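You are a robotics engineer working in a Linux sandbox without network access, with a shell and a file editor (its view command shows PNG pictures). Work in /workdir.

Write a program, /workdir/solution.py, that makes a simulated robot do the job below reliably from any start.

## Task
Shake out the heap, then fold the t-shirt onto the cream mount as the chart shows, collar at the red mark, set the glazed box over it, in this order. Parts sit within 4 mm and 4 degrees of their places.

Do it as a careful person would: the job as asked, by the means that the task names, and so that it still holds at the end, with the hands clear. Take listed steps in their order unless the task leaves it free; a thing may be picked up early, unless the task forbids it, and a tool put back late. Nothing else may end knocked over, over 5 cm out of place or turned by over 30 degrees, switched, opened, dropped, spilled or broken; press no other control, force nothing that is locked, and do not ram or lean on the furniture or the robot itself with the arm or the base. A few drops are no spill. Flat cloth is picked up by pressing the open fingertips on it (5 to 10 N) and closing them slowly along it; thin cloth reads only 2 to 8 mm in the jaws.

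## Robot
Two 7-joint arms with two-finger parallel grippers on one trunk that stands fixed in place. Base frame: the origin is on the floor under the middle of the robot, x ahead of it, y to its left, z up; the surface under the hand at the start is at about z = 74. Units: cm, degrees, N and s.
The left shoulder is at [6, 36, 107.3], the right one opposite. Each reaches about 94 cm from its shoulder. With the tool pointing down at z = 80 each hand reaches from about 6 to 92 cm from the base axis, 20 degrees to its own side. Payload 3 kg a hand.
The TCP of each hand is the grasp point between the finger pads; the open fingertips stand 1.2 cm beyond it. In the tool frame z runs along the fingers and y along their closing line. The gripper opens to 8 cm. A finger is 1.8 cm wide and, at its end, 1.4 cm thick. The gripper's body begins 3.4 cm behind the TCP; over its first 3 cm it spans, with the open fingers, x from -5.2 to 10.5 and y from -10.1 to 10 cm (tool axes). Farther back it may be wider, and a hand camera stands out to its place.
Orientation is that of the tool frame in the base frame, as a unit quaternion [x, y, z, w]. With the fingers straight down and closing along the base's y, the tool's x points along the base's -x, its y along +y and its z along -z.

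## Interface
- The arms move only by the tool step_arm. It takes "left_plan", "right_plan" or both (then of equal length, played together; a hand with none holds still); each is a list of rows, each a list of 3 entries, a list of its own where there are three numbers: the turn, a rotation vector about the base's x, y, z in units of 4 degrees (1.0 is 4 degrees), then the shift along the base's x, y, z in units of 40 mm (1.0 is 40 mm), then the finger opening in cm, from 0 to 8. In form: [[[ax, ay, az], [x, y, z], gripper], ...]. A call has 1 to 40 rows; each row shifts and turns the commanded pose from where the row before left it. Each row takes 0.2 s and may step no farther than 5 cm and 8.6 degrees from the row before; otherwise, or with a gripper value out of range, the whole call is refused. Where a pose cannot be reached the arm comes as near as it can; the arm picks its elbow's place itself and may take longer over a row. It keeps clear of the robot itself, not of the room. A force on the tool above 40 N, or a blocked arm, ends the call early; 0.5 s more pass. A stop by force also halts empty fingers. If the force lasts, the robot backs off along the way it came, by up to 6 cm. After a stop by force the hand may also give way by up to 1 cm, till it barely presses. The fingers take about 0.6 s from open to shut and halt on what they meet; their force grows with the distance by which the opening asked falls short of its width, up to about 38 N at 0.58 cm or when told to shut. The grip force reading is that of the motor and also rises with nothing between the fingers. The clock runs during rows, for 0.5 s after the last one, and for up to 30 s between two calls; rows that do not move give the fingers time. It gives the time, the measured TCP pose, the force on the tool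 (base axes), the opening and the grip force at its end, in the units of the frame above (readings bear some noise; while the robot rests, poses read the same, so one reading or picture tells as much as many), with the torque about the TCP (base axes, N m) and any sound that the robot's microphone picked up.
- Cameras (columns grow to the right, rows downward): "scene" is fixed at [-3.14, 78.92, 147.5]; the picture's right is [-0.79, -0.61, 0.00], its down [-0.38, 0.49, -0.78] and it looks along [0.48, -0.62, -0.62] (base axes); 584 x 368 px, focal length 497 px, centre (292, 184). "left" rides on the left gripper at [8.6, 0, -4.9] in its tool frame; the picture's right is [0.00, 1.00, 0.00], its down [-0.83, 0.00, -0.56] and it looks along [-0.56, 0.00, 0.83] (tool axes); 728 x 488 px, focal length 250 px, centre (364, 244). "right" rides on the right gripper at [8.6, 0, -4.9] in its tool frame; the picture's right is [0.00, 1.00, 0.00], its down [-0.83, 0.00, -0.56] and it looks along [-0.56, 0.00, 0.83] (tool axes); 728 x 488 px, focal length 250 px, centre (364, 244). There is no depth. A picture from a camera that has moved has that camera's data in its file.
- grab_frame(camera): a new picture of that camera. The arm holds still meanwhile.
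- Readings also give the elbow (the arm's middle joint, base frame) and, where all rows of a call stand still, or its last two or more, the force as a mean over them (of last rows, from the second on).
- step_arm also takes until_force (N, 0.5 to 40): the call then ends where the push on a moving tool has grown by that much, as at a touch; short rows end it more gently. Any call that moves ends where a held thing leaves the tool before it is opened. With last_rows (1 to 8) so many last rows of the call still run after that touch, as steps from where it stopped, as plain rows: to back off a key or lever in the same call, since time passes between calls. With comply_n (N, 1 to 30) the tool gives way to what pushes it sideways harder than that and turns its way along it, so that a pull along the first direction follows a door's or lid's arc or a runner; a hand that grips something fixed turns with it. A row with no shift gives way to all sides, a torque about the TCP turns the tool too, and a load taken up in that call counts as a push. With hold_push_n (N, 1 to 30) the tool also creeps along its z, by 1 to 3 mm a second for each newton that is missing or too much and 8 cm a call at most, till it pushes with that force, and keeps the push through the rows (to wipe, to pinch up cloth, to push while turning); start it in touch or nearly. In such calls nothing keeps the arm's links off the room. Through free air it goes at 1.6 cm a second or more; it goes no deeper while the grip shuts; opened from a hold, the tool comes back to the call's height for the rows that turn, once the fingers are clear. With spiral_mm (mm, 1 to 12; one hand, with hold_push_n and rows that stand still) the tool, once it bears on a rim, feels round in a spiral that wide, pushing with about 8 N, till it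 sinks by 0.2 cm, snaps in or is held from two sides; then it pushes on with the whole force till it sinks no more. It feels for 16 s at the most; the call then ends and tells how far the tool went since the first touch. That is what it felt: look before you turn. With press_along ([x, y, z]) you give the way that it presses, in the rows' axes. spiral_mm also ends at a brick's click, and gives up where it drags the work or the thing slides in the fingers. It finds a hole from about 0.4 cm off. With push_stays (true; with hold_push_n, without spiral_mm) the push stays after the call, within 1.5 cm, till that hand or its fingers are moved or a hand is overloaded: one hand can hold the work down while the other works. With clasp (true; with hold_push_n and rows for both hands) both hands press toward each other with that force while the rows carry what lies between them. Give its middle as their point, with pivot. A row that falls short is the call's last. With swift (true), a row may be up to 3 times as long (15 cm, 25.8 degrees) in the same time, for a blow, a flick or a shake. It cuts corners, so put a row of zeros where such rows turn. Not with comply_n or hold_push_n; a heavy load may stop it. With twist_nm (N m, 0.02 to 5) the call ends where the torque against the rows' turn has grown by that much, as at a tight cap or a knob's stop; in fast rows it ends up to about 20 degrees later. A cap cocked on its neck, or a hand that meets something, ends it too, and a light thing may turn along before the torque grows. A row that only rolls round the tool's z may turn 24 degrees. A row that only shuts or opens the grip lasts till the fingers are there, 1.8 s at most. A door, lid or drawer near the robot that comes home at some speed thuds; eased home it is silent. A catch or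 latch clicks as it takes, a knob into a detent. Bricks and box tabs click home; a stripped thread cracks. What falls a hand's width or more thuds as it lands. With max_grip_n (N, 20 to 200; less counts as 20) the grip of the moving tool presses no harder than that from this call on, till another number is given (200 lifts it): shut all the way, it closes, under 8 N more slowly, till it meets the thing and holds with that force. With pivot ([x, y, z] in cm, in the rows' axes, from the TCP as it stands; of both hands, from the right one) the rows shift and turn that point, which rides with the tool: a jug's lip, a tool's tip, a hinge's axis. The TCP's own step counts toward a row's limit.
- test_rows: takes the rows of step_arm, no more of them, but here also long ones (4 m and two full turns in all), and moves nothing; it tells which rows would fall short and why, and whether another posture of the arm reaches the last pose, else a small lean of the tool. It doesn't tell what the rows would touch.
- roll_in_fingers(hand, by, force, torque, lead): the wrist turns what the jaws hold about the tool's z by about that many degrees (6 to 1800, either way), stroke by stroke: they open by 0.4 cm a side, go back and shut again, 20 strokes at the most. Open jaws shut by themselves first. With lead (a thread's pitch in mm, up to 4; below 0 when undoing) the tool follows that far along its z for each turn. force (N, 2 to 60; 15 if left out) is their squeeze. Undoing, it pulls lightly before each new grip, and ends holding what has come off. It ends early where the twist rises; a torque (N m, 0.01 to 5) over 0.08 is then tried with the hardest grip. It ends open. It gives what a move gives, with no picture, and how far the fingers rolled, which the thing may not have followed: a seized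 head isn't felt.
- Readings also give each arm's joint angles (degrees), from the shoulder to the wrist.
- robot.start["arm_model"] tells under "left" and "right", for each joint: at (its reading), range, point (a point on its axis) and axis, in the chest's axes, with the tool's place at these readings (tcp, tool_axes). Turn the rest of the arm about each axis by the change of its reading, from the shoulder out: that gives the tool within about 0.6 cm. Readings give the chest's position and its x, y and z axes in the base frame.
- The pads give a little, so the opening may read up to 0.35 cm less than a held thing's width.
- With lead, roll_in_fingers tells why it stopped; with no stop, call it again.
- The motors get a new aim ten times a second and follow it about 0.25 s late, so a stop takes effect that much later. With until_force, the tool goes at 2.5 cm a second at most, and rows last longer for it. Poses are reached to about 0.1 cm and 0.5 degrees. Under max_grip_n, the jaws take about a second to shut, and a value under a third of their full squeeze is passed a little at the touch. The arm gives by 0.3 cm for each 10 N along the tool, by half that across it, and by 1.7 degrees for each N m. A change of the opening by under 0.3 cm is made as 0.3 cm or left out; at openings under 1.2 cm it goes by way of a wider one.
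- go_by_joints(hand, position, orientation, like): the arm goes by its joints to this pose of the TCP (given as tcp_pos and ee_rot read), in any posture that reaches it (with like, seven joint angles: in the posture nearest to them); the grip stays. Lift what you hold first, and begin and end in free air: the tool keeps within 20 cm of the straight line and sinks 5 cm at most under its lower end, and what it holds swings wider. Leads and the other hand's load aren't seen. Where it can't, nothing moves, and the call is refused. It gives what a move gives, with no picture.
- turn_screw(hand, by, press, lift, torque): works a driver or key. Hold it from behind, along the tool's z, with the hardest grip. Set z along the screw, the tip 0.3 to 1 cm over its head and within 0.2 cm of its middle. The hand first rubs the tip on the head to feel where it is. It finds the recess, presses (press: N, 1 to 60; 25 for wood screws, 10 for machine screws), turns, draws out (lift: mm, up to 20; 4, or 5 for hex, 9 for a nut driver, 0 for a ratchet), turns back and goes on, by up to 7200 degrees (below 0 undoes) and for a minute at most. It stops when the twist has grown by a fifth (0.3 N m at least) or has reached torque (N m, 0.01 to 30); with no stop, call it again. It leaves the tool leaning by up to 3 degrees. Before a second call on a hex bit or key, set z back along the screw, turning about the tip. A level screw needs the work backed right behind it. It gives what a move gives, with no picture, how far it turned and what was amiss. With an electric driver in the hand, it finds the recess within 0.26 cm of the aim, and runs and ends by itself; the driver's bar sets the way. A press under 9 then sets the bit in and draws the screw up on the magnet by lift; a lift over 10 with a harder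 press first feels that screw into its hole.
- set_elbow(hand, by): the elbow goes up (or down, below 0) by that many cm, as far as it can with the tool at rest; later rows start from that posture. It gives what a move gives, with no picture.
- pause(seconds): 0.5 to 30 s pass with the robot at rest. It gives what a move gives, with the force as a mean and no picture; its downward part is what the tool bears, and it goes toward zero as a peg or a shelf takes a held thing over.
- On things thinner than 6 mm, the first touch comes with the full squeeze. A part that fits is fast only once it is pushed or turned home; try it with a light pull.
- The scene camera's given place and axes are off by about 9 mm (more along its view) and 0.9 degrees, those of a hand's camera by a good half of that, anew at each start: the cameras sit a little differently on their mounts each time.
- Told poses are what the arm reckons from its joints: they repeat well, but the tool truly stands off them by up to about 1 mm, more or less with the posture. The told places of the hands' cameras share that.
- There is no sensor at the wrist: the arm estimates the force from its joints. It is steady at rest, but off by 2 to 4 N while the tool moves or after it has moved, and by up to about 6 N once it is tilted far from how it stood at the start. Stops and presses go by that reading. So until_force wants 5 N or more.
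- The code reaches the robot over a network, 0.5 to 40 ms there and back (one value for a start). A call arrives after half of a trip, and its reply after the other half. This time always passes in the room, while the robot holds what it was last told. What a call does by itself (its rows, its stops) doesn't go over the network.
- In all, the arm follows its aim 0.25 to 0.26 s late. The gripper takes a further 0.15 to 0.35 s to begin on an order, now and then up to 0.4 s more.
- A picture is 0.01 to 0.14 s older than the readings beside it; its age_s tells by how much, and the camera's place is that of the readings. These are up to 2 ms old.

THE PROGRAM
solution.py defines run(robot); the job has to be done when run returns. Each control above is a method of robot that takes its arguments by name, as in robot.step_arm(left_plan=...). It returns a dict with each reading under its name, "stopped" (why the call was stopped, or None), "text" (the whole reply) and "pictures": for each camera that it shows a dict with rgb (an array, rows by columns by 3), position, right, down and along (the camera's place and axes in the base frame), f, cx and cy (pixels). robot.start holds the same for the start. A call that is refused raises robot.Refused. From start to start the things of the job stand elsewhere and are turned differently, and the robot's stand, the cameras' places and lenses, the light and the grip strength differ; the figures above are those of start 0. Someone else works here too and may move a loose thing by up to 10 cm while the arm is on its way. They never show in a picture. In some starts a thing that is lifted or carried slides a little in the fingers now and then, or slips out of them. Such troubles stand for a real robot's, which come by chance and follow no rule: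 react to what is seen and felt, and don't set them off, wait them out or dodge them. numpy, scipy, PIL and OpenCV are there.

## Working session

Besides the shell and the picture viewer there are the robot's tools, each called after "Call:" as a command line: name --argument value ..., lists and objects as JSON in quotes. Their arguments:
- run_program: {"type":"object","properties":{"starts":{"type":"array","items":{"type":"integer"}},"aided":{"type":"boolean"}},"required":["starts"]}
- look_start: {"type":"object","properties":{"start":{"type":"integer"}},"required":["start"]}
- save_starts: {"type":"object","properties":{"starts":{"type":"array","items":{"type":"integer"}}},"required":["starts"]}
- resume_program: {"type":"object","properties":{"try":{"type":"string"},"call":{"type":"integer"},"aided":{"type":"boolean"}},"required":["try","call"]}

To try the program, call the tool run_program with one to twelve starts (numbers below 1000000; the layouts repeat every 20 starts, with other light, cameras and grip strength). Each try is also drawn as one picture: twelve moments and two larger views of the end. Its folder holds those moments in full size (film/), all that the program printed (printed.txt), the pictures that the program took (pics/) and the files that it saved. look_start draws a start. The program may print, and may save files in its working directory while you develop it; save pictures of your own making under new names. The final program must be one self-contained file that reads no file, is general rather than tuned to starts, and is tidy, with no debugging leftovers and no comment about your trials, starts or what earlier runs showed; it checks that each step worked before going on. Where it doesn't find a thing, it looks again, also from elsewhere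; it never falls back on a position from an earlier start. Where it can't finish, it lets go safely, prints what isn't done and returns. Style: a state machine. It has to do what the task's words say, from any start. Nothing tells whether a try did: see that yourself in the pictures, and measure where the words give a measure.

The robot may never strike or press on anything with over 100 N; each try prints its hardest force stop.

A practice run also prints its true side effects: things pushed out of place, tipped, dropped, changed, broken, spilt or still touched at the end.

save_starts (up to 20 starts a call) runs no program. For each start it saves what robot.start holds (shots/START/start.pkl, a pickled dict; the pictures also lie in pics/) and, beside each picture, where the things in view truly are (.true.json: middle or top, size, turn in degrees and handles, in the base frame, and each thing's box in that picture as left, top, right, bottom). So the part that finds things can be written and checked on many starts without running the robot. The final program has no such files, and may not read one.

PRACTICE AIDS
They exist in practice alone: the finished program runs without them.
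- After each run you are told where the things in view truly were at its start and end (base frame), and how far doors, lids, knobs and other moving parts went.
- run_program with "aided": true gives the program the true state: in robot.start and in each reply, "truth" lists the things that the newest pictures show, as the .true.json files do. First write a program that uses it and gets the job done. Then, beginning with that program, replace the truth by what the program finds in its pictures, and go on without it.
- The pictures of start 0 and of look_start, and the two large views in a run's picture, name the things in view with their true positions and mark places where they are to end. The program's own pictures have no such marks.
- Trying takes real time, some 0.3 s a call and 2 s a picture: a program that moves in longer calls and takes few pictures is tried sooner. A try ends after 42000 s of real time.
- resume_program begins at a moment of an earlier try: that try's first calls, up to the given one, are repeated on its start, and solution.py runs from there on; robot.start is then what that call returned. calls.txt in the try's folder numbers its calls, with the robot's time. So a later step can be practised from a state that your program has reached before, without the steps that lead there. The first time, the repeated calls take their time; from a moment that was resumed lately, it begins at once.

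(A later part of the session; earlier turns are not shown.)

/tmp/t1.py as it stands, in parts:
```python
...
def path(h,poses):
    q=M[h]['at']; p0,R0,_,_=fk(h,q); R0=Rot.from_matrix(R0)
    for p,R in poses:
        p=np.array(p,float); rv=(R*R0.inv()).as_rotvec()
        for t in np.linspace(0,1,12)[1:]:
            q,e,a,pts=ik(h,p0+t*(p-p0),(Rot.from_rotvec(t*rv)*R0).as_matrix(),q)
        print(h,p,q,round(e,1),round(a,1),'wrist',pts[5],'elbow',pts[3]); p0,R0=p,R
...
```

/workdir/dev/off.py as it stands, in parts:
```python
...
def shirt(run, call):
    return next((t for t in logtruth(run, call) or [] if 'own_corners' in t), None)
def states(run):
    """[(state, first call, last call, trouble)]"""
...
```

```bash
cd /workdir; cat src/g_box.py src/h_run.py dev/exp_c.py dev/hooks.py dev/mk.sh; ls dev; ls | head -80
```

```text
    # ---- the box

    def grip_wall(self, hand, box, facing, pitch=0.0):
        """Takes the rim in the middle of the wall that faces this way; returns the box as last seen."""
        arms = self.arms

        def grip(seen, lift, lean):
            normal = wrap(seen.yaw, 90, facing)
            depth = np.abs(seen.axes @ heading(normal)) @ seen.size / 2 - BOX_WALL / 2
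            return pose(seen.centre + depth * heading(normal), seen.z + grip_height(pitch) + lift, normal - 90, lean)

        box = fit_rect(self.look(hand, grip(box, 5, 28), gap=4), box, sides=2)
        if not box:
            raise Trouble("the box is no longer where it was seen")
        arms.line({hand: grip(box, 3, pitch)}).still([hand]).play()
        arms.line({hand: grip(box, 0, pitch)}, step=0.7).still([hand]).still([hand], gap=0).play()
        if abs(arms.read(hand, "finger_gap") - BOX_WALL) > 0.4:
            raise Trouble("the rim is not between the fingers")
        return box

    def slide_box(self, hand, box, route):
        """Slides the gripped box through (centre, turn from its first yaw) waypoints, tipped a little so it can't jam."""
        start, arm = self.arms.pose[hand], self.arms.pose[hand][:2] - box.centre
        here, tip = np.append(box.centre, 0.0), np.array([0, 0, 0.75, 0, 0, 2.0])
        self.arms.line({hand: start + tip}, step=0.4)
        for centre, turn in route:
            there = np.append(centre, turn)
            rows = math.ceil(max(norm((there - here)[:2]) / 2.5, abs(there[2] - here[2]) / 7, 0.5))
            for x, y, angle in np.linspace(here, there, rows + 1)[1:]:
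                xy = [x, y] + norm(arm) * heading(angle_of(arm) + angle)
                self.arms.row({hand: pose(xy, start[2], start[3] + angle, start[4]) + tip})
            here = there
        self.arms.still([hand]).line({hand: self.arms.pose[hand] - 0.85 * tip}, step=0.4).play()
        if self.arms.read(hand, "finger_gap") < 0.6:
            raise Trouble("the box slipped from the fingers")
        self.box = replace(box, centre=here[:2], yaw=box.yaw + here[2])

    def leave_box(self, hand):
        self.arms.still([hand], gap=3.5).shift([hand], z=5, step=2.5).play()

    def park_box(self):
        """Slides the box into the far right corner, long wall to the robot: that frees the table for the shirt."""
        corner = np.array([self.back - BOX_SIZE[1] / 2 - 2, self.bay[1]])
        box, view = self.find("right", find_box, self.box.centre, 38, "box")
        self.box, askew = box, wrap(90 - box.yaw, 180)
        if box.centre[0] > corner[0] - 2.5 and box.centre[1] < corner[1] + 5:
            view = self.look("right", camera_over((self.front + 22, self.middle - 5), TABLE + 42, pitch=10))
            self.far = free_depth(view, self.front, self.right + 3, self.middle + 28)
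            return self.sort_out
        if box.centre[0] > self.bay[0] + 4 or (norm(box.centre - self.bay) < 3 and abs(askew) < 10):
            box = self.grip_wall("right", box, 180)
            askew = wrap(askew, 90)
            self.slide_box("right", box, [((box.centre[0], corner[1]), askew), (corner, askew)])
        else:
            facing = wrap(box.yaw, 90, 100)
            box = self.grip_wall("right", box, facing)
            turn = wrap(askew, 180, 135 - facing)
            clear, square = (box.centre[0], min(box.centre[1], self.bay[1] + 3)), max(0, 90 - facing)
            route = [(clear, 0), (clear, square), (self.bay, square), (self.bay, turn)]
            self.slide_box("right", box, route + [(corner, turn)] if facing + turn > 135 else route)
        self.leave_box("right")
        return self.park_box

    def fetch_box(self):
        """Slides the box out of its corner to where the left hand can take its long wall."""
        self.untwist()
        box = self.box = self.find("right", find_box, self.box.centre, 38, "box")[0]
        if box.centre[0] > self.front + 26 and box.centre[1] < self.bay[1] + 12:
            facing = wrap(box.yaw, 90, 180 if box.centre[0] > self.bay[0] + 4 else 110)
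            box = self.grip_wall("right", box, facing)
            turn = 90 - facing
            route = [(self.bay, 0), (self.bay, turn), (self.bay + [-11, 3], turn), (self.bay + [-12, 14], turn)]
            self.slide_box("right", box, route)
            self.leave_box("right")
        return self.set_box

    def tilted(self, foot, z, yaw, angle):
        """The left hand's pose when the box stands on its right lower edge, whose middle is at foot."""
        rim = [0, BOX_SIZE[1] - BOX_WALL / 2, BOX_HEIGHT + grip_height(CARRY_PITCH)]
        offset = (about(UP, yaw) * about([1, 0, 0], angle)).apply(rim)
        return {"left": pose(foot + offset[:2], z + offset[2], yaw, CARRY_PITCH, angle)}

    def set_box(self):
        """Brings the box beside the mount with the left hand, and sets it over the shirt from there."""
        self.travel({"right": pose((self.front + 20, self.right - 18), TABLE + 32, 20)}).play()
        self.box, _ = self.find("left", find_box, self.box.centre, 38, "box")
        box = self.grip_wall("left", self.box, wrap(self.box.yaw, 180) + 90, CARRY_PITCH)
        self.slide_box("left", box, [(self.mount.world((-3, -27)), wrap(self.mount.yaw - box.yaw, 180))])
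        return self.hoist_box(self.mount.world((-3, -27 - BOX_SIZE[1] / 2)), TABLE, self.mount.yaw)

    def reset_box(self):
        """Takes the box up again from where it rests on the mount's edge or on the shirt."""
        box = self.grip_wall("left", self.box, self.box.yaw + 90, CARRY_PITCH)
        return self.hoist_box(box.world((0, -BOX_SIZE[1] / 2)), self.foot_height, box.yaw)

    def hoist_box(self, foot, floor, yaw):
        """The rim gives too little hold to carry the box level: it is tipped up, carried hanging and tipped down.

        Still slightly tipped, it is then stirred in a shrinking spiral, so that it drops round the mount.
        """
        arms, mount, steep = self.arms, self.mount, 70
        seat, across, clear = mount.world((0, -BOX_SIZE[1] / 2)), mount.axes[1], max(floor, BACK_TOP) + 1
        for angle in (1.5, 4, 8, *range(13, steep, 6), steep, steep, steep):
            arms.row(self.tilted(foot, floor - 0.15 * min(1, angle / 8), yaw, angle))
        arms.line(self.tilted(foot, clear, yaw, steep), step=0.7)
        arms.line(self.tilted(seat + 0.3 * across, clear, mount.yaw, steep), step=2.0, turn=4).still(["left"], rows=2)
        for angle in (*range(steep, 10, -4), 8, 6, 6, 6):
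            height, inward = np.interp(angle, [25, 58, steep], [-0.2, 0, 0.7]), np.interp(angle, [10, 30], [0, 0.3])
            arms.row(self.tilted(seat + inward * across, BACK_TOP + height, mount.yaw, angle))
        for share in np.linspace(0, 1, 20):
            arms.row(self.tilted(seat + (0.5 - 0.35 * share) * heading(-90 + 855 * share), BACK_TOP - 0.2, mount.yaw, 6))
        for angle in (6, 4.5, 3, 2, 1, 0.4, 0.4):
            arms.row(self.tilted(seat, BACK_TOP - 0.2 * angle / 6, mount.yaw, angle))
        arms.play_or_back_out("left")
        self.leave_box("left")
        self.box = replace(self.box, centre=mount.centre)
        return self.check_box

    def check_box(self):
        """Measures the rim's corners: the box is set where it stands level on the back, round the mount."""
        box, _ = self.find("left", lambda view: find_box(view, BACK_TOP), self.box.centre, 36, "box")
        views = [self.look("left", camera_over(box.centre + offset, box.z + 24)) for offset in ((-4, 8), (4, 0), (-4, -8))]
        box, rim = rim_heights(views, replace(box, yaw=wrap(box.yaw, 180)))
        self.box, self.foot_height = replace(box, z=rim[::2].mean()), rim[1::2].mean() - BOX_HEIGHT
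        raised = rim - BOX_HEIGHT - BACK_TOP
        if norm(box.centre - self.mount.centre) < 0.8 and abs(box.yaw - self.mount.yaw) < 3 and raised.max() < 0.35:
            return None
        return self.set_box if raised.max() < -0.45 else self.reset_box

    # ---- when a step has failed

    def release_all(self):
        """Puts down the cloth that the hands hold, over the table, and takes them up and apart."""
        arms = self.arms
        arms.forget()
        shut = [hand for hand in HANDS if arms.gap[hand] == 0]
        drop = min((arms.pose[hand][2] for hand in shut), default=0) - MOUNT_TOP - 2.5
        if drop > 5 and any(0.08 < arms.read(hand, "finger_gap") < 0.75 for hand in shut):
            with suppress(Trouble):
                arms.shift(shut, step=4.5, x=self.front + 16 - np.mean([arms.pose[hand][0] for hand in shut]), z=-drop).send()
        arms.still(HANDS, gap=3.5).shift(HANDS, step=1.5, z=2.5)
        arms.line({hand: within_reach(hand, moved(p, z=max(0.0, TABLE + 14 - p[2]))) for hand, p in arms.pose.items()}, step=3)
        arms.line({hand: within_reach(hand, moved(p, y=SIDE[hand] * np.clip(20 + (self.middle - p[1]) * SIDE[hand], 0, 25)))
                   for hand, p in arms.pose.items()}, step=4.9).send()

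    def recover(self, state):
        """Frees the hands; returns the state from which to go on after this one has failed."""
        for step in (self.release_all, self.untwist):
            with suppress(Trouble):
                step()
        if state in (self.shake_out, self.spread, self.lay_by_hem, self.turn_over):
            self.spreads += 1
            return self.sort_out
        if state in (self.fold_sides, self.slide_strip, self.fold_top, self.carry_shirt) and self.failed[state.__name__] % 4 == 0:
            self.tail = None
            return self.sort_out
        if state in (self.slide_strip, self.fold_top):
            return self.fold_sides
        return self.check_box if state in (self.set_box, self.reset_box) else state

    def undone(self, state):
        """What is left of the job in this state."""
        if state in (self.fetch_box, self.set_box, self.reset_box, self.check_box):
            return "the box is not set over the shirt"
        return "the shirt is not folded onto the mount, and the box is not set over it"

    def work(self):
        """Goes from state to state till the job is done, or till trying on is of no use."""
        state, visits = self.survey, Counter()
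        while state:
            name = state.__name__
            visits[name] += 1
            worn_out = self.pinches >= MOST_PINCHES and state == self.sort_out
            if worn_out or self.failed[name] >= MOST_FAILURES or visits[name] > MOST_VISITS.get(name, 40):
                print(f"Not done: {self.undone(state)}.")
                return
            try:
                state = state()
                self.failed[name] = 0
            except Trouble as trouble:
                print(f"{name}: {trouble}")
                self.failed[name] += 1
                state = self.recover(state)
        print("Done: the folded shirt lies on the mount, under the box.")


def run(robot):
    Job(robot).work()


import functools
JOB = [None]
fmt = lambda v: "(%.1f %.1f y%.1f s%.1fx%.1f)" % (*v.centre, v.yaw, *v.size) if isinstance(v, Rect) else str(np.round(v, 1).tolist())


class Timeout(Exception):
    pass


def logged(fn, label):
    def f(shape, *a):
        out = fn(shape, *a)
        job, t = JOB[0], truth("shirt") or {}
        if label == "rim":
            say(job, "  rim", fmt(out[0]), np.round(out[1], 2).tolist())
        elif label == "pk":
            say(job, "  pk #%d A%.0f st%.0f" % (job.robot.calls, shape.area, shape.star), fmt(out[0]), out[1], "true", np.round(np.subtract(t.get("centre", [0, 0])[:2], (truth("cream") or {}).get("centre", [0, 0])[:2]), 1).tolist(), t.get("top_z"))
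        else:
            say(job, "  fit%d #%d st%.0f" % (len(a[0]), job.robot.calls, shape.star), "%.1f %.1f y%.0f" % (*out[0].centre, out[0].yaw), fmt(out[1]), fmt(out[2]), fmt(shape.extent(out[0], 1, 17, 34)))
        return out
    return f


fit_shirt, fit_packet, rim_heights = logged(fit_shirt, "fit"), logged(fit_packet, "pk"), logged(rim_heights, "rim")


class Dev(Job):
    V = START // 20 if START >= 0 else 0
    RUN, SLANT = ((31, 10), (31.5, 6))[V // 2 % 2]
    TILT = (4.2, 6.3)[V % 2]
    TOP = 17.7

    def check_hold(self, hands):
        if self.tail == LENGTHWISE and len(self.folds) == 2:
            for h in hands: self.view(h)
        super().check_hold(hands)


def staged(name):
    plain = getattr(Job, name)

    @functools.wraps(plain)
    def state(self):
        if os.environ.get("FLAT") and name == "sort_out" and not self.pinches: self.tail, self.shirt_y, self.pinches = int(os.environ.get("TAIL", 0)), self.middle, 1
        if os.environ.get("STRIP") and name == "sort_out" and not hasattr(self, "folds"):
            self.folds = {1: 7.5, -1: 7.5}
            return self.fold_sides
        w = time.time() - T0
        if w > CAPS[0] and name in ("shake_out", "spread") or w > CAPS[1] and name in ("lay_by_hem", "turn_over") or w > CAPS[2] and name in ("fold_sides", "fold_top"):
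            raise Timeout
        self.robot.log.write("STATE %s\n" % name)
        try:
            nxt = plain(self)
        except Trouble as e:
            print("t=%.0f w=%d #%d TROUBLE" % (self.arms.reading["time"], time.time() - T0, self.robot.calls), end=" ")
            self.robot.log.write("TROUBLE %s %s\n" % (e, hands_line(self.arms)))
            raise
        if name in ("shake_out", "spread"): print(name[:2], end=" ")
        elif name in ("lay_by_hem", "turn_over", "slide_strip", "fold_top", "carry_shirt", "set_box", "reset_box"): print(name, end=" ")
        return nxt
    setattr(Dev, name, state)


CAPS = (7200, 9300, 12500)
for _n in "survey park_box sort_out shake_out spread lay_by_hem turn_over fold_sides slide_strip fold_top carry_shirt centre_shirt fetch_box set_box reset_box check_box".split():
    staged(_n)


def run(robot):
    job = JOB[0] = Dev(Spy(robot))
    try:
        job.work()
    except Timeout:
        say(job, "out of time")


# ================================================================ development hooks
import os, re, time
START = int(re.search(r"start(\d+)", os.getcwd()).group(1)) if "start" in os.getcwd() else -1
T0 = time.time()
TRUTH = {}


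def truth(name):
    return next((t for n, t in TRUTH.items() if name in n), None)


def say(job, *a):
    print("t=%.1f w=%d" % (job.arms.reading["time"], time.time() - T0), *a, flush=True)


def hands_line(arms, hands=HANDS):
    return " | ".join("%s %s F%s g%.2f/%.0f" % (h[0], np.round(arms.pose[h], 1).tolist(), arms.read(h, "contact_force"), arms.read(h, "finger_gap"), arms.read(h, "finger_force")) for h in HANDS if h in hands)


def eout(r, h):
    w = np.array(r[h + "_tcp_pos"]) - Rot.from_quat(r[h + "_ee_rot"]).apply([0, 0, 20.7]) - SHOULDER[h]
    return SIDE[h] * (np.array(r[h + "_elbow"]) - SHOULDER[h])[:2] @ heading(angle_of(w) + 90)


class Spy:
    def __init__(self, robot):
        self.robot, self.start, self.Refused, self.calls = robot, robot.start, robot.Refused, 0
        self.log = open("log.txt", "w")
        for t in robot.start.get("truth") or []:
            TRUTH[t["name"]] = t

    def __getattr__(self, name):
        def call(**kw):
            self.calls += 1
            r = getattr(self.robot, name)(**kw)
            for t in r.get("truth") or []:
                TRUTH[t["name"]] = t
            if name == "grab_frame":
                self.log.write("%d frame %s %s\n" % (self.calls, kw["camera"], [{k: v for k, v in t.items() if k in ("centre", "yaw", "tilt", "own_corners", "neck", "lies_open", "top_z", "corners")} for t in r.get("truth") or [] if "chart" not in t["name"] and "tray" not in t["name"] and "back" not in t["name"]]))
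            elif name == "test_rows":
                self.log.write("%d test %s\n" % (self.calls, r["text"][:300]))
            else:
                notes = [l for l in r["text"].split("\n") if not re.match(r"(time|left_|right_|chest|left joints allow|right joints allow|head pan)", l)]
                self.log.write("%d t=%.1f w=%d n=%d %s %s %s\n" % (self.calls, r["time"], time.time() - T0, len(kw.get("left_plan") or kw.get("right_plan") or []), [k for k in kw if "plan" not in k], " | ".join("%s %s F%s M%s g%.2f/%.0f J%s E%.0f" % (h[0], r[h + "_tcp_pos"], r[h + "_contact_force"], r[h + "_moment"], r[h + "_finger_gap"], r[h + "_finger_force"], np.round(r[h + "_joint angles"]).astype(int).tolist(), eout(r, h)) for h in HANDS if h + "_plan" in kw or kw.get("hand") == h), notes or ""))
            self.log.flush()
            return r
        return call
#!/bin/bash
cd /workdir; cat src/*.py dev/hooks.py dev/$1 > solution.py; python3 -m pyflakes solution.py 2>/dev/null; python3 -c "import ast;ast.parse(open('solution.py').read())"; date
base.py
c.py
chk.py
el.py
exp1.py
exp_b2.py
exp_box.py
exp_c.py
exp_dry.py
exp_k.py
exp_t.py
fseq.py
ft.py
ft2.py
gaps.py
heap.py
hooks.py
kin.py
lg.py
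m.py
mflat.py
mk.sh
mock.py
off.py
pick.py
pk.py
see.py
seq.py
surveys.pkl
z.py
z2.py
dev
pics
runs
shots
solution.py
src
src_v15
src_v18
src_v20
start0
```

```bash
cd /workdir; ls runs | tail -15; ls runs/020_start442 runs/020_start442/film; cat runs/020_start442/printed.txt; cat dev/c.py dev/pk.py dev/z.py dev/lg.py
```

```text
mock_start3
mock_start46
mock_start47
mock_start48
mock_start52
mock_start53
mock_start54
mock_start55
mock_start56
mock_start57
mock_start58
mock_start59
mock_start6
mock_start7
mock_start8
runs/020_start442:
calls.txt
film
film.png
log.txt
pics
printed.txt
solution.py

runs/020_start442/film:
00_0s.png
01_15s.png
02_41s.png
03_60s.png
04_92s.png
05_113s.png
06_147s.png
07_176s.png
08_221s.png
09_263s.png
10_334s.png
11_394s.png
sh sp lay_by_hem t=133.0 w=1904   fit0 #72 st0 61.2 -0.2 y179 -0.5 [0.8, 0.7, 0.2] [-16.7, 19.9]
t=134.0 w=1908   fit0 #74 st0 61.3 -0.2 y179 -0.7 [0.8, 0.8, 0.2] [-16.8, 20.2]
t=169.9 w=2231   fit1 #90 st0 61.1 -6.1 y180 -0.2 [0.5, 0.6, 0.5] [-17.3, 8.0]
t=203.5 w=2602   fit2 #109 st0 61.3 -0.5 y180 -0.7 [0.6, 0.7, 0.1] [-7.7, 8.0]
slide_strip t=222.6 w=2791   fit2 #117 st0 63.5 -0.3 y180 -0.3 [0.4, 0.8, 0.3] [-7.8, 8.0]
fold_top t=259.0 w=3606   pk #134 A263 st13 (53.7 -0.1 y2.9 s16.2x16.2) True true [4.0, -63.5] 78.4
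carry_shirt t=296.2 w=4293   pk #150 A259 st14 (50.3 63.0 y4.4 s16.0x16.0) True true [0.7, -0.3] 79.2
t=303.5 w=4482   pk #155 A263 st15 (49.9 63.3 y1.4 s16.1x16.1) True true [0.1, 0.0] 79.1
t=310.5 w=4642   pk #160 A265 st15 (49.7 63.4 y1.2 s16.2x16.2) True true [0.0, 0.0] 79.2
t=318.2 w=4783   pk #165 A267 st16 (49.7 63.4 y1.9 s16.2x16.3) True true [0.0, 0.0] 79.2
t=347 w=4871 #180 TROUBLE set_box: the rim is not between the fingers
t=355.4 w=4897   rim (45.2 -6.3 y-0.6 s24.8x21.8) [80.93, 80.92, 80.91, 80.9]
set_box t=393.6 w=5190   rim (49.0 63.5 y0.6 s24.8x21.8) [81.86, 81.91, 81.85, 81.9]
Done: the folded shirt lies on the mount, under the box.
"""c.py cols scale run:call,call ... -> pics/t.png (pictures by call number)"""
import sys; sys.path.insert(0,'/workdir/dev')
from off import *
from PIL import ImageDraw
cols, sc = int(sys.argv[1]), float(sys.argv[2]); ims=[]
for a in sys.argv[3:]:
    r, ps = a.split(':'); r=os.path.basename(sorted(glob.glob(f'/workdir/runs/*{r}'))[-1]); F=frames(r); cs=[]
    for p in ps.split(','):
        lo,_,hi=p.partition('-'); cs+=[c for c in F if int(lo)<=c<=int(hi or lo)]
    for c in cs:
        im=Image.open(F[c]+'.png').convert('RGB')
        if 'scene' not in F[c]: im=im.rotate(180)
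        w,h=int(728*sc),int(488*sc); k=min(w/im.width,h/im.height); im=im.resize((int(im.width*k),int(im.height*k)),Image.LANCZOS)
        ImageDraw.Draw(im).text((3,3),f'{r[-3:]} #{c} {F[c].split("_")[-1]}',fill=(255,0,255)); ims.append(np.array(im))
montage(ims,cols)
"""pk.py RUN:call ... : top-down crops of packets with the fitted rectangle"""
import sys; sys.path.insert(0,'/workdir/dev')
from off import *
C=core(); px=float(os.environ.get('PX',10)); ims=[]; W=float(os.environ.get('W',26))
for a in sys.argv[1:]:
    r,cs=a.split(':'); r=os.path.basename(sorted(glob.glob(f'/workdir/runs/*{r}'))[-1]); F=frames(r)
    for c in map(int,cs.split(',')):
        t=shirt(r,c); z=75.2 if t['centre'][1]<40 else 76.7
        v=C.View(pic(F[c]),np.zeros(6)); x1,y1=t['centre'][0]+W/2,t['centre'][1]+W/2
        g=np.moveaxis(np.indices((int(W*px),int(W*px))),0,-1)/px; P=np.array([x1,y1])-g
        v.rgb=pic(F[c])['rgb'].astype(np.float32)
        col,ins=v.sample(C.at(P,z)); im=np.ascontiguousarray((col*ins[...,None]*1.15).clip(0,255).astype(np.uint8))
        for p,k in zip(t['own_corners']+[t['neck']],[(255,0,0),(255,0,0),(0,0,255),(0,0,255),(0,255,0)]):
            cv2.circle(im,(int((y1-p[1])*px),int((x1-p[0])*px)),3,k,-1)
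        cv2.putText(im,f'{r[-3:]} #{c} top {t["top_z"]}',(2,12),0,0.42,(255,255,255)); ims.append(im)
montage(ims,int(os.environ.get('COLS',5)))
"""z.py RUN:call,... : zoom on the fingers (picture turned so that up is up)"""
import sys; sys.path.insert(0,'/workdir/dev')
from off import *
ims=[]; k=float(os.environ.get('K',1.0))
for a in sys.argv[1:]:
    r,cs=a.split(':'); r=os.path.basename(sorted(glob.glob(f'/workdir/runs/*{r}'))[-1]); F=frames(r)
    for c in map(int,cs.split(',')):
        im=np.ascontiguousarray(pic(F[c])['rgb'][::-1,::-1][0:240,234:494]); im=cv2.resize(im,None,fx=k,fy=k,interpolation=cv2.INTER_CUBIC)
        im=np.clip(im*1.3,0,255).astype(np.uint8)
        cv2.putText(im,f'{r[-3:]} #{c} {F[c].split("_")[-1]}',(2,im.shape[0]-6),0,0.45,(255,255,255)); ims.append(im)
montage(ims,int(os.environ.get('COLS',4)))
import sys,re
run,lo,hi=sys.argv[1],int(sys.argv[2]),int(sys.argv[3]); W=int(sys.argv[4]) if len(sys.argv)>4 else 330
n=0
for l in open(f'/workdir/runs/{run}/log.txt'):
    m=re.match(r'(\d+) ',l)
    if m: n=int(m.group(1))
    if lo<=n<=hi and ' frame ' not in l:
        l=re.sub(r' M\[[^\]]*\]','',l); l=re.sub(r'(\d\.\d)\d+',r'\1',l).replace(', ',',').replace(" w="," w")
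        print(l.strip()[:W])
```

View /workdir/start0/pics/000_scene.png

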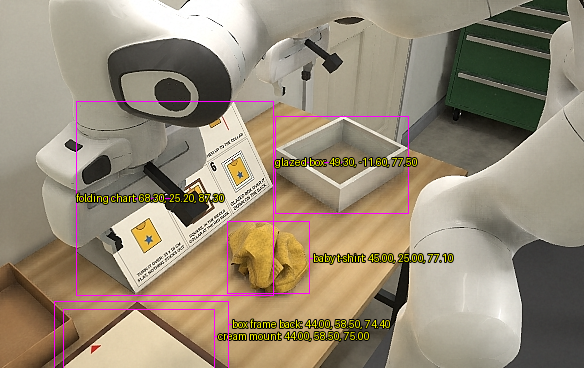

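```bash
cd /workdir; python3 dev/c.py 3 0.7 020_start442:134,150,165 020_start615:100-400 2>&1 | tail -3; cat runs/020_start615/printed.txt; cat dev/off.py
```

```text
t=20 w=73 #21 TROUBLE park_box: the box is no longer where it was seen
sh sp sh sp sp lay_by_hem t=234.8 w=3587   fit0 #106 st14 57.5 3.0 y188 -0.0 [0.4, 0.8, 0.2] [-19.2, 20.2]
turn_over t=276.3 w=3997   fit0 #122 st0 57.1 -4.8 y176 -0.3 [0.4, 0.8, 0.2] [-15.1, 19.6]
t=277.3 w=4001   fit0 #124 st0 57.2 -4.8 y176 -0.5 [0.4, 0.9, 0.2] [-15.2, 19.7]
t=310.4 w=4349   fit1 #143 st0 57.2 -11.7 y176 -0.6 [0.4, 0.8, 0.2] [-16.9, 8.3]
t=345.5 w=4693   fit2 #162 st0 57.4 -5.1 y177 -0.3 [0.5, 0.5, 0.3] [-7.5, 7.8]
slide_strip t=364.2 w=4816   fit2 #170 st0 60.1 -5.2 y176 -0.4 [0.5, 0.5, 0.2] [-7.5, 7.8]
t=386 w=5094 #181 TROUBLE fold_top: the cloth is not between the fingers
t=403.2 w=5220   fit2 #187 st0 59.4 -4.9 y177 0.7 [0.8, 0.5, 0.2] [-7.6, 7.9]
t=427 w=5525 #199 TROUBLE fold_top: stopped in row 7 (left hand): the held thing left the tool; the commanded pose is now the measured one
t=442.9 w=5567   fit2 #205 st0 54.7 -6.1 y175 0.1 [0.2, 0.4, 0.4] [-7.7, 7.7]
slide_strip t=451.7 w=5649   fit2 #210 st0 58.6 -6.4 y175 -0.1 [0.5, 0.5, 0.3] [-7.5, 7.8]
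fold_top t=486.7 w=6115   pk #227 A253 st12 (51.2 -5.8 y-0.0 s17.6x14.8) True true [6.1, -64.2] 77.7
carry_shirt t=520.5 w=6738   pk #242 A249 st13 (45.5 57.4 y4.6 s17.7x14.8) True true [0.4, -0.9] 79.4
t=528.0 w=7159   pk #247 A246 st14 (44.8 57.5 y2.3 s17.2x14.7) True true [0.0, -0.7] 79.2
t=535.1 w=7343   pk #252 A244 st13 (44.7 57.6 y2.6 s17.0x14.8) True true [-0.1, -0.5] 79.3
t=542.1 w=7490   pk #257 A242 st12 (44.5 57.8 y2.6 s16.7x14.7) True true [-0.2, -0.3] 79.5
t=548.8 w=7596   pk #262 A242 st11 (44.5 57.9 y1.8 s16.8x14.7) True true [-0.3, -0.2] 79.5
set_box t=608.4 w=7778   rim (44.1 58.5 y-0.4 s24.8x21.8) [81.84, 81.92, 81.84, 81.91]
Done: the folded shirt lies on the mount, under the box.
"""offline helpers"""
import sys, json, glob, os, time
import numpy as np, cv2
from PIL import Image
def core():
    ns = {'__name__': 'core'}
    import types
    m = types.ModuleType('core'); sys.modules['core'] = m
    exec(compile(''.join(open(f).read() for f in sorted(glob.glob('/workdir/src/*.py'))), 'core', 'exec'), m.__dict__)
    return m
def pic(path):
    if not path.startswith('/'): path = '/workdir/runs/' + path
    d = json.load(open(path.replace('.png', '') + '.json'))
    d = {k: np.array(v) if isinstance(v, list) else v for k, v in d.items()}
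    d['rgb'] = np.array(Image.open(path.replace('.png', '') + '.png').convert('RGB'))
    return d
def truth(s):
    T = {}
    for c in ('scene', 'left', 'right'):
        for t in json.load(open(f'/workdir/shots/{s % 20}/pics/000_{c}.true.json'))['things']: T[t['name']] = t
    T.setdefault('cream mount', {'name': 'cream mount', 'centre': [round(T['baby t-shirt']['centre'][0] / 5) * 5 - 1, round(T['baby t-shirt']['centre'][1] / 5) * 5 + 33.5, 75.0], 'yaw': -90.0})
    return T
def montage(ims, cols, out='/workdir/pics/t.png'):
    h = max(i.shape[0] for i in ims); w = max(i.shape[1] for i in ims)
    W = np.zeros((h * ((len(ims) + cols - 1) // cols), w * cols, 3), np.uint8)
    for k, i in enumerate(ims):
        W[(k // cols) * h:(k // cols) * h + i.shape[0], (k % cols) * w:(k % cols) * w + i.shape[1]] = i
    Image.fromarray(W).save(out)
import re
def frames(run):
    """call number -> picture path (without .png)"""
    calls = [int(l.split()[0]) for l in open(f'/workdir/runs/{run}/log.txt') if re.match(r'\d+ frame', l)]
    fs = sorted(f for f in glob.glob(f'/workdir/runs/{run}/pics/*.png') if not os.path.basename(f).startswith('000'))
    return {c: f[:-4] for c, f in zip(calls, fs)}
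def logtruth(run, call):
    for l in open(f'/workdir/runs/{run}/log.txt'):
        if l.startswith(f'{call} frame'):
            return eval(l.split(' ', 3)[3])
def shirt(run, call):
    return next((t for t in logtruth(run, call) or [] if 'own_corners' in t), None)
def states(run):
    """[(state, first call, last call, trouble)]"""
    out, n = [], 0
    for l in open(f'/workdir/runs/{run}/log.txt'):
        m = re.match(r'(\d+) ', l)
        if m:
            n = int(m.group(1))
            if out: out[-1][2] = n
        elif l.startswith('STATE'): out.append([l.split()[1], n + 1, n, ''])
        elif l.startswith('TROUBLE'): out[-1][3] = l[8:40]
    return out
```

View /workdir/runs/020_start442/film.png

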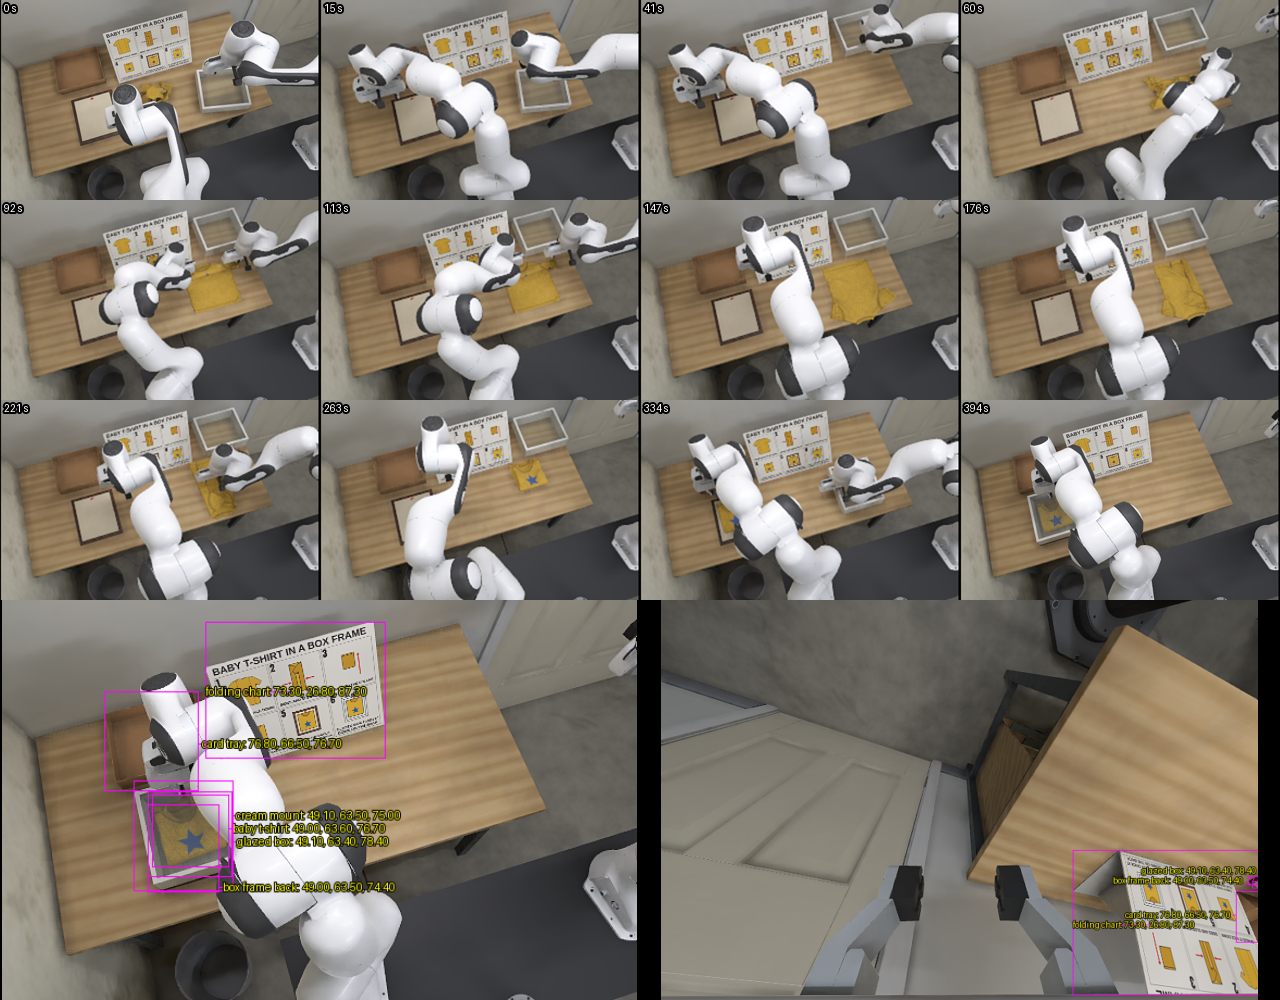

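```bash
cd /workdir; for d in runs/020_start*; do echo "== $d"; grep -o "pk #[0-9]* .*" $d/printed.txt | cut -c1-110; done
```

```text
== runs/020_start407
pk #165 A280 st13 (47.6 -1.0 y4.2 s16.7x17.2) False true [2.6, -59.1] 77.7
== runs/020_start420
pk #172 A265 st15 (49.6 -1.8 y4.1 s15.7x17.1) False true [5.2, -60.1] 79.3
== runs/020_start442
pk #134 A263 st13 (53.7 -0.1 y2.9 s16.2x16.2) True true [4.0, -63.5] 78.4
pk #150 A259 st14 (50.3 63.0 y4.4 s16.0x16.0) True true [0.7, -0.3] 79.2
pk #155 A263 st15 (49.9 63.3 y1.4 s16.1x16.1) True true [0.1, 0.0] 79.1
pk #160 A265 st15 (49.7 63.4 y1.2 s16.2x16.2) True true [0.0, 0.0] 79.2
pk #165 A267 st16 (49.7 63.4 y1.9 s16.2x16.3) True true [0.0, 0.0] 79.2
== runs/020_start468
pk #171 A262 st10 (61.9 -2.7 y6.5 s17.1x15.9) True true [7.0, -71.4] 77.7
pk #188 A239 st0 (57.3 65.2 y63.7 s18.0x14.6) False true [0.9, -4.8] 81.3
pk #193 A240 st0 (53.3 68.0 y44.7 s20.7x12.3) False true [-1.5, -0.2] 81.1
pk #198 A239 st0 (54.0 68.4 y18.4 s20.8x12.3) False true [-0.5, 0.9] 81.6
== runs/020_start493
pk #166 A225 st13 (60.5 0.9 y2.5 s14.7x15.2) False true [6.4, -57.7] 79.6
pk #372 A248 st13 (61.5 0.0 y6.4 s16.0x15.8) False true [7.1, -58.8] 79.3
== runs/020_start516
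pk #134 A246 st12 (49.8 1.3 y6.1 s15.3x16.1) False true [5.6, -67.2] 79.2
pk #266 A258 st13 (48.3 -2.5 y-3.6 s16.2x16.1) True true [3.8, -70.7] 77.8
pk #283 A254 st14 (45.5 65.8 y-6.7 s16.1x16.7) False true [0.6, -3.1] 80.2
pk #288 A256 st13 (44.7 67.2 y-9.9 s16.4x16.9) False true [0.0, -1.6] 79.9
pk #293 A254 st13 (44.7 67.7 y-6.3 s16.3x16.8) False true [-0.1, -1.1] 79.8
== runs/020_start521
pk #225 A266 st11 (51.9 -3.9 y5.7 s16.9x16.3) False true [6.8, -62.4] 79.6
== runs/020_start543
pk #175 A246 st13 (50.2 -0.1 y-1.4 s15.4x16.0) False true [5.7, -58.6] 78.7
== runs/020_start565
pk #159 A262 st13 (51.0 -3.3 y-4.7 s16.3x16.7) False true [6.0, -61.8] 80.0
== runs/020_start590
== runs/020_start615
pk #227 A253 st12 (51.2 -5.8 y-0.0 s17.6x14.8) True true [6.1, -64.2] 77.7
pk #242 A249 st13 (45.5 57.4 y4.6 s17.7x14.8) True true [0.4, -0.9] 79.4
pk #247 A246 st14 (44.8 57.5 y2.3 s17.2x14.7) True true [0.0, -0.7] 79.2
pk #252 A244 st13 (44.7 57.6 y2.6 s17.0x14.8) True true [-0.1, -0.5] 79.3
pk #257 A242 st12 (44.5 57.8 y2.6 s16.7x14.7) True true [-0.2, -0.3] 79.5
pk #262 A242 st11 (44.5 57.9 y1.8 s16.8x14.7) True true [-0.3, -0.2] 79.5
== runs/020_start639
pk #156 A259 st12 (57.3 0.3 y-3.8 s15.9x18.0) False true [7.6, -57.8] 79.3
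```

```bash
cd /workdir; PX=11 COLS=5 python3 dev/pk.py 020_start407:165 020_start420:172 020_start442:134,165 020_start468:171 020_start493:166,372 020_start516:134,266,283 020_start521:225 020_start543:175 020_start565:159 020_start615:227,262 020_start639:156 020_start468:188
```

```text
(no output)
```

View /workdir/pics/t.png

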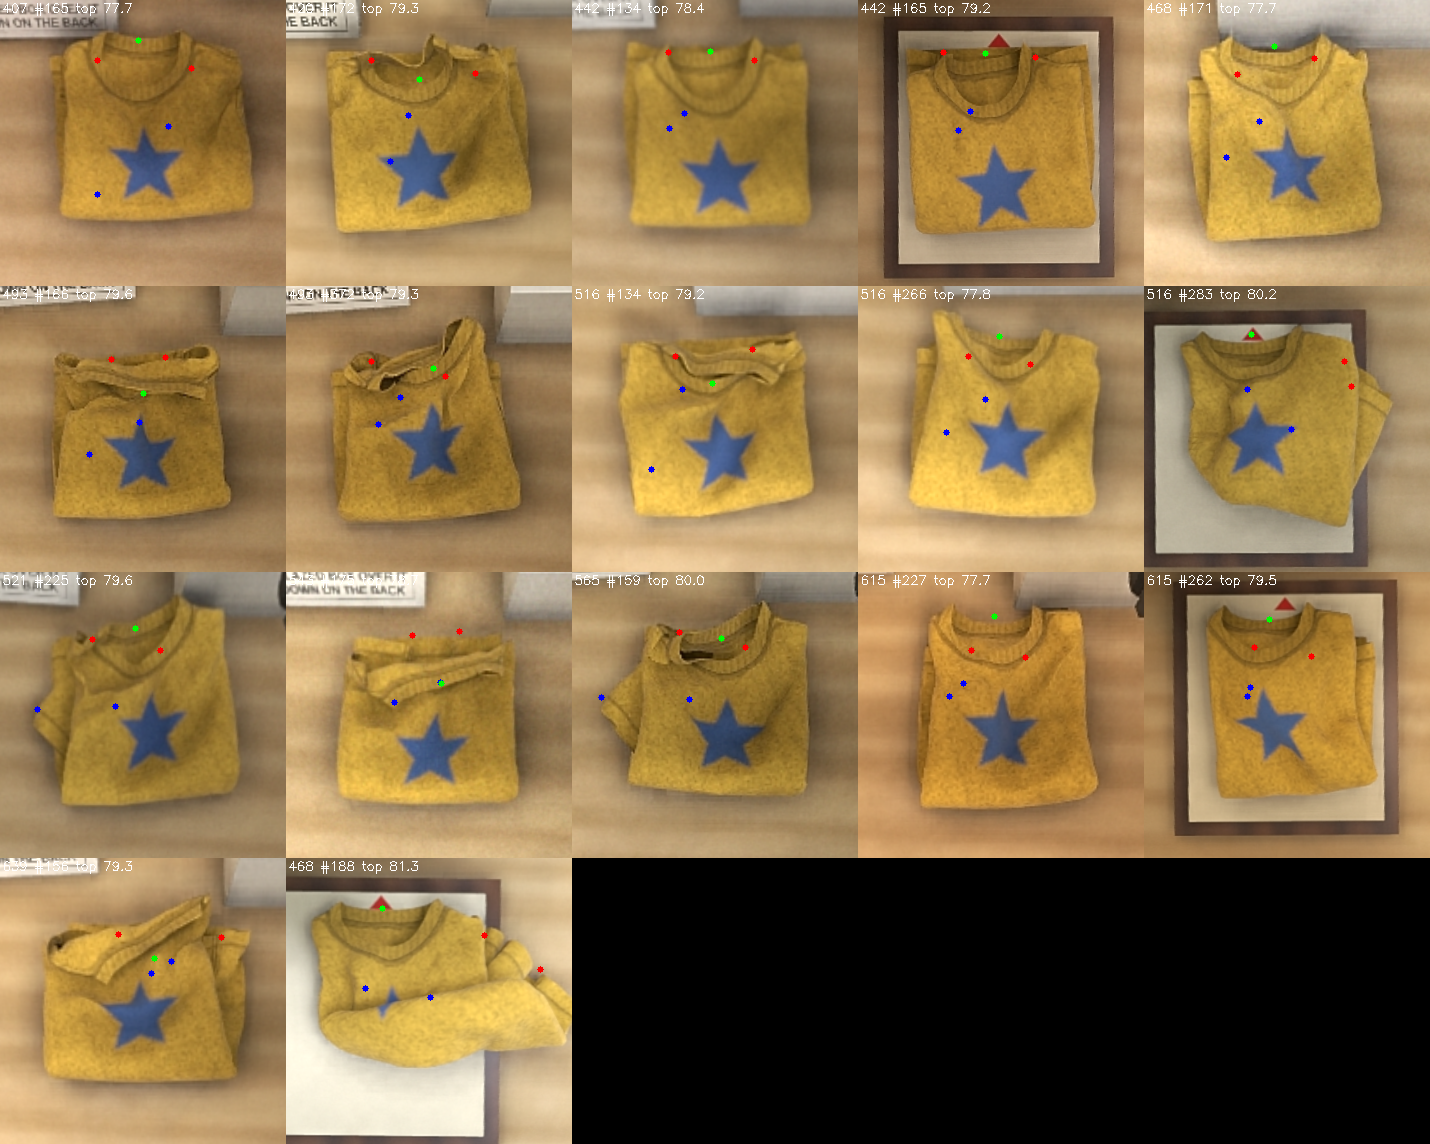

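```bash
cd /workdir; cat > /tmp/a.py <<'E'
import sys; sys.path.insert(0,'/workdir/dev')
from off import *
for s,cs in {407:[165],420:[172],442:[134,165],468:[171],493:[166,372],516:[134,266],521:[225],543:[175],565:[159],615:[227,262],639:[156]}.items():
    r=f'020_start{s}'
    S=states(r)
    for c in cs:
        t=shirt(r,c)
        n=0
        for st in S:
            if st[1]>c: break
            if st[0]=='fold_top':
                if st[3]: n+=1
                else: last=n; n=0
        print(s,c,'fails before',last,'top',t['top_z'],'neck',t['neck'],'centre',t['centre'],[p[2] if len(p)>2 else None for p in t['own_corners']])
E
python3 /tmp/a.py; cat dev/ft2.py; grep -n "frame" runs/020_start442/log.txt | sed -n 30,34p | cut -c1-700
```

```text
407 165 fails before 0 top 77.7 neck [55.9, -0.2, 74.9] centre [46.6, -0.6, 75.4] [75.3, 74.7, 75.2, 75.3]
420 172 fails before 1 top 79.3 neck [55.0, -0.7, 76.6] centre [49.2, -1.6, 75.3] [75.4, 75.3, 75.0, 74.5]
442 134 fails before 0 top 78.4 neck [61.3, 0.4, 75.2] centre [53.0, 0.0, 75.3] [75.4, 75.9, 74.8, 74.9]
442 165 fails before 0 top 79.2 neck [57.1, 64.9, 76.2] centre [49.0, 63.5, 76.7] [77.1, 76.6, 76.1, 76.3]
468 171 fails before 0 top 77.7 neck [69.8, -1.8, 74.7] centre [61.0, -2.9, 75.2] [74.8, 75.6, 76.8, 75.0]
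493 166 fails before 2 top 79.6 neck [63.6, 0.8, 77.8] centre [60.4, 0.8, 75.5] [75.9, 75.4, 74.5, 75.2]
493 372 fails before 2 top 79.3 neck [66.6, -0.7, 77.0] centre [61.1, -0.3, 75.3] [75.0, 75.2, 75.3, 74.5]
516 134 fails before 0 top 79.2 neck [53.7, 1.5, 76.6] centre [49.6, 1.3, 75.4] [74.7, 75.4, 74.9, 75.2]
516 266 fails before 0 top 77.8 neck [56.2, -2.1, 74.4] centre [47.8, -2.2, 75.4] [74.8, 74.8, 76.4, 74.9]
521 225 fails before 0 top 79.6 neck [58.7, -3.2, 76.8] centre [50.8, -3.9, 75.3] [75.0, 74.8, 75.7, 74.7]
543 175 fails before 1 top 78.7 neck [52.6, -1.2, 76.7] centre [49.7, -0.1, 75.4] [75.6, 75.7, 75.8, 75.0]
565 159 fails before 0 top 80.0 neck [57.0, -3.9, 77.7] centre [50.0, -3.3, 75.4] [75.4, 74.5, 75.5, 74.4]
615 227 fails before 2 top 77.7 neck [59.1, -5.1, 74.5] centre [50.1, -5.7, 75.4] [74.9, 75.2, 76.3, 74.9]
615 262 fails before 2 top 79.5 neck [52.4, 59.9, 75.8] centre [43.7, 58.3, 76.8] [76.4, 76.8, 77.5, 76.3]
639 156 fails before 0 top 79.3 neck [60.5, -0.3, 77.2] centre [56.6, 0.7, 75.4] [75.6, 75.5, 74.4, 74.9]
import sys; sys.path.insert(0,'/workdir/dev')
from off import *
for r in sorted(glob.glob('/workdir/runs/%s_start*'%sys.argv[1])):
    r=os.path.basename(r); S=states(r); F=frames(r)
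    L={int(l.split()[0]):l for l in open(f'/workdir/runs/{r}/log.txt') if l[0].isdigit()}
    for k,st in enumerate(S):
        if st[0]=='fold_top' and not st[3]:
            cs=[c for c in F if st[1]<=c<=st[2]]; nxt=min(c for c in F if c>st[2])
            out=[]
            for c in (cs[0],cs[2],cs[4],nxt):
                t=shirt(r,c) or shirt(r,c+1); tcp=re.findall(r'[lr] \[([-\d.]+), ([-\d.]+), [-\d.]+\]',L[max(j for j in L if j<c and ' t=' in L[j])])
                a,b=sorted(t['own_corners'][:2],key=lambda p:p[1])
                out.append('n%.1f h%.1f(%.1f %.1f) a%.0f tcp%.1f'%(t['neck'][1],(a[1]+b[1])/2,a[1],b[1],-np.degrees(np.arctan2(b[0]-a[0],b[1]-a[1])),np.mean([float(y) for _,y in tcp])))
            print(r[-3:],' | '.join(out)[:-8])
141:124 frame right [{'centre': [45.7, -0.3, 74.7], 'corners': [[30.7, 6.8, 74.6], [31.3, -7.1, 75.1], [63.7, -7.6, 74.3], [63.6, 7.9, 74.3]], 'top_z': 77.2, 'own_corners': [[62.8, 3.7, 75.5], [62.1, -5.0, 76.3], [37.3, 2.7, 75.1], [36.2, -1.7, 75.6]], 'lies_open': 0.56, 'neck': [29.9, 0.0, 74.2]}, {'centre': [76.1, -14.5, 77.5], 'yaw': 0.0, 'tilt': 0}]
144:127 frame left [{'centre': [44.5, -0.2, 74.7], 'corners': [[30.0, 7.0, 74.1], [29.2, -5.2, 74.1], [62.7, -7.7, 74.3], [62.8, 7.8, 74.5]], 'top_z': 77.3, 'own_corners': [[61.9, 3.6, 75.4], [61.2, -4.4, 76.2], [35.9, 2.7, 75.1], [34.9, -1.6, 75.7]], 'lies_open': 0.55, 'neck': [29.2, -0.1, 74.2]}, {'centre': [76.1, -14.5, 77.5], 'yaw': 0.0, 'tilt': 0}]
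145:128 frame right [{'centre': [44.5, -0.2, 74.7], 'corners': [[30.0, 7.0, 74.1], [29.2, -5.2, 74.1], [62.7, -7.7, 74.3], [62.8, 7.8, 74.5]], 'top_z': 77.3, 'own_corners': [[61.9, 3.6, 75.4], [61.2, -4.4, 76.2], [35.9, 2.7, 75.1], [34.9, -1.6, 75.7]], 'lies_open': 0.55, 'neck': [29.2, -0.1, 74.2]}, {'centre': [76.1, -14.5, 77.5], 'yaw': 0.0, 'tilt': 0}]
147:130 frame left [{'centre': [50.9, 0.0, 75.2], 'corners': [[43.9, 7.6, 75.6], [43.7, -7.8, 75.6], [60.1, -7.5, 74.3], [60.1, 8.0, 74.2]], 'top_z': 77.5, 'own_corners': [[59.1, 4.3, 75.5], [57.9, -3.9, 76.5], [53.7, 2.8, 74.7], [52.2, 4.1, 74.7]], 'lies_open': 0.29, 'neck': [53.7, 0.1, 76.4]}, {'centre': [76.1, -14.5, 77.5], 'yaw': 0.0, 'tilt': 0}]
148:131 frame right [{'centre': [50.9, 0.0, 75.2], 'corners': [[43.9, 7.6, 75.6], [43.7, -7.8, 75.6], [60.1, -7.5, 74.3], [60.1, 8.0, 74.2]], 'top_z': 77.5, 'own_corners': [[59.1, 4.3, 75.5], [57.9, -3.9, 76.5], [53.7, 2.8, 74.7], [52.2, 4.1, 74.7]], 'lies_open': 0.29, 'neck': [53.7, 0.1, 76.4]}, {'centre': [76.1, -14.5, 77.5], 'yaw': 0.0, 'tilt': 0}]
```

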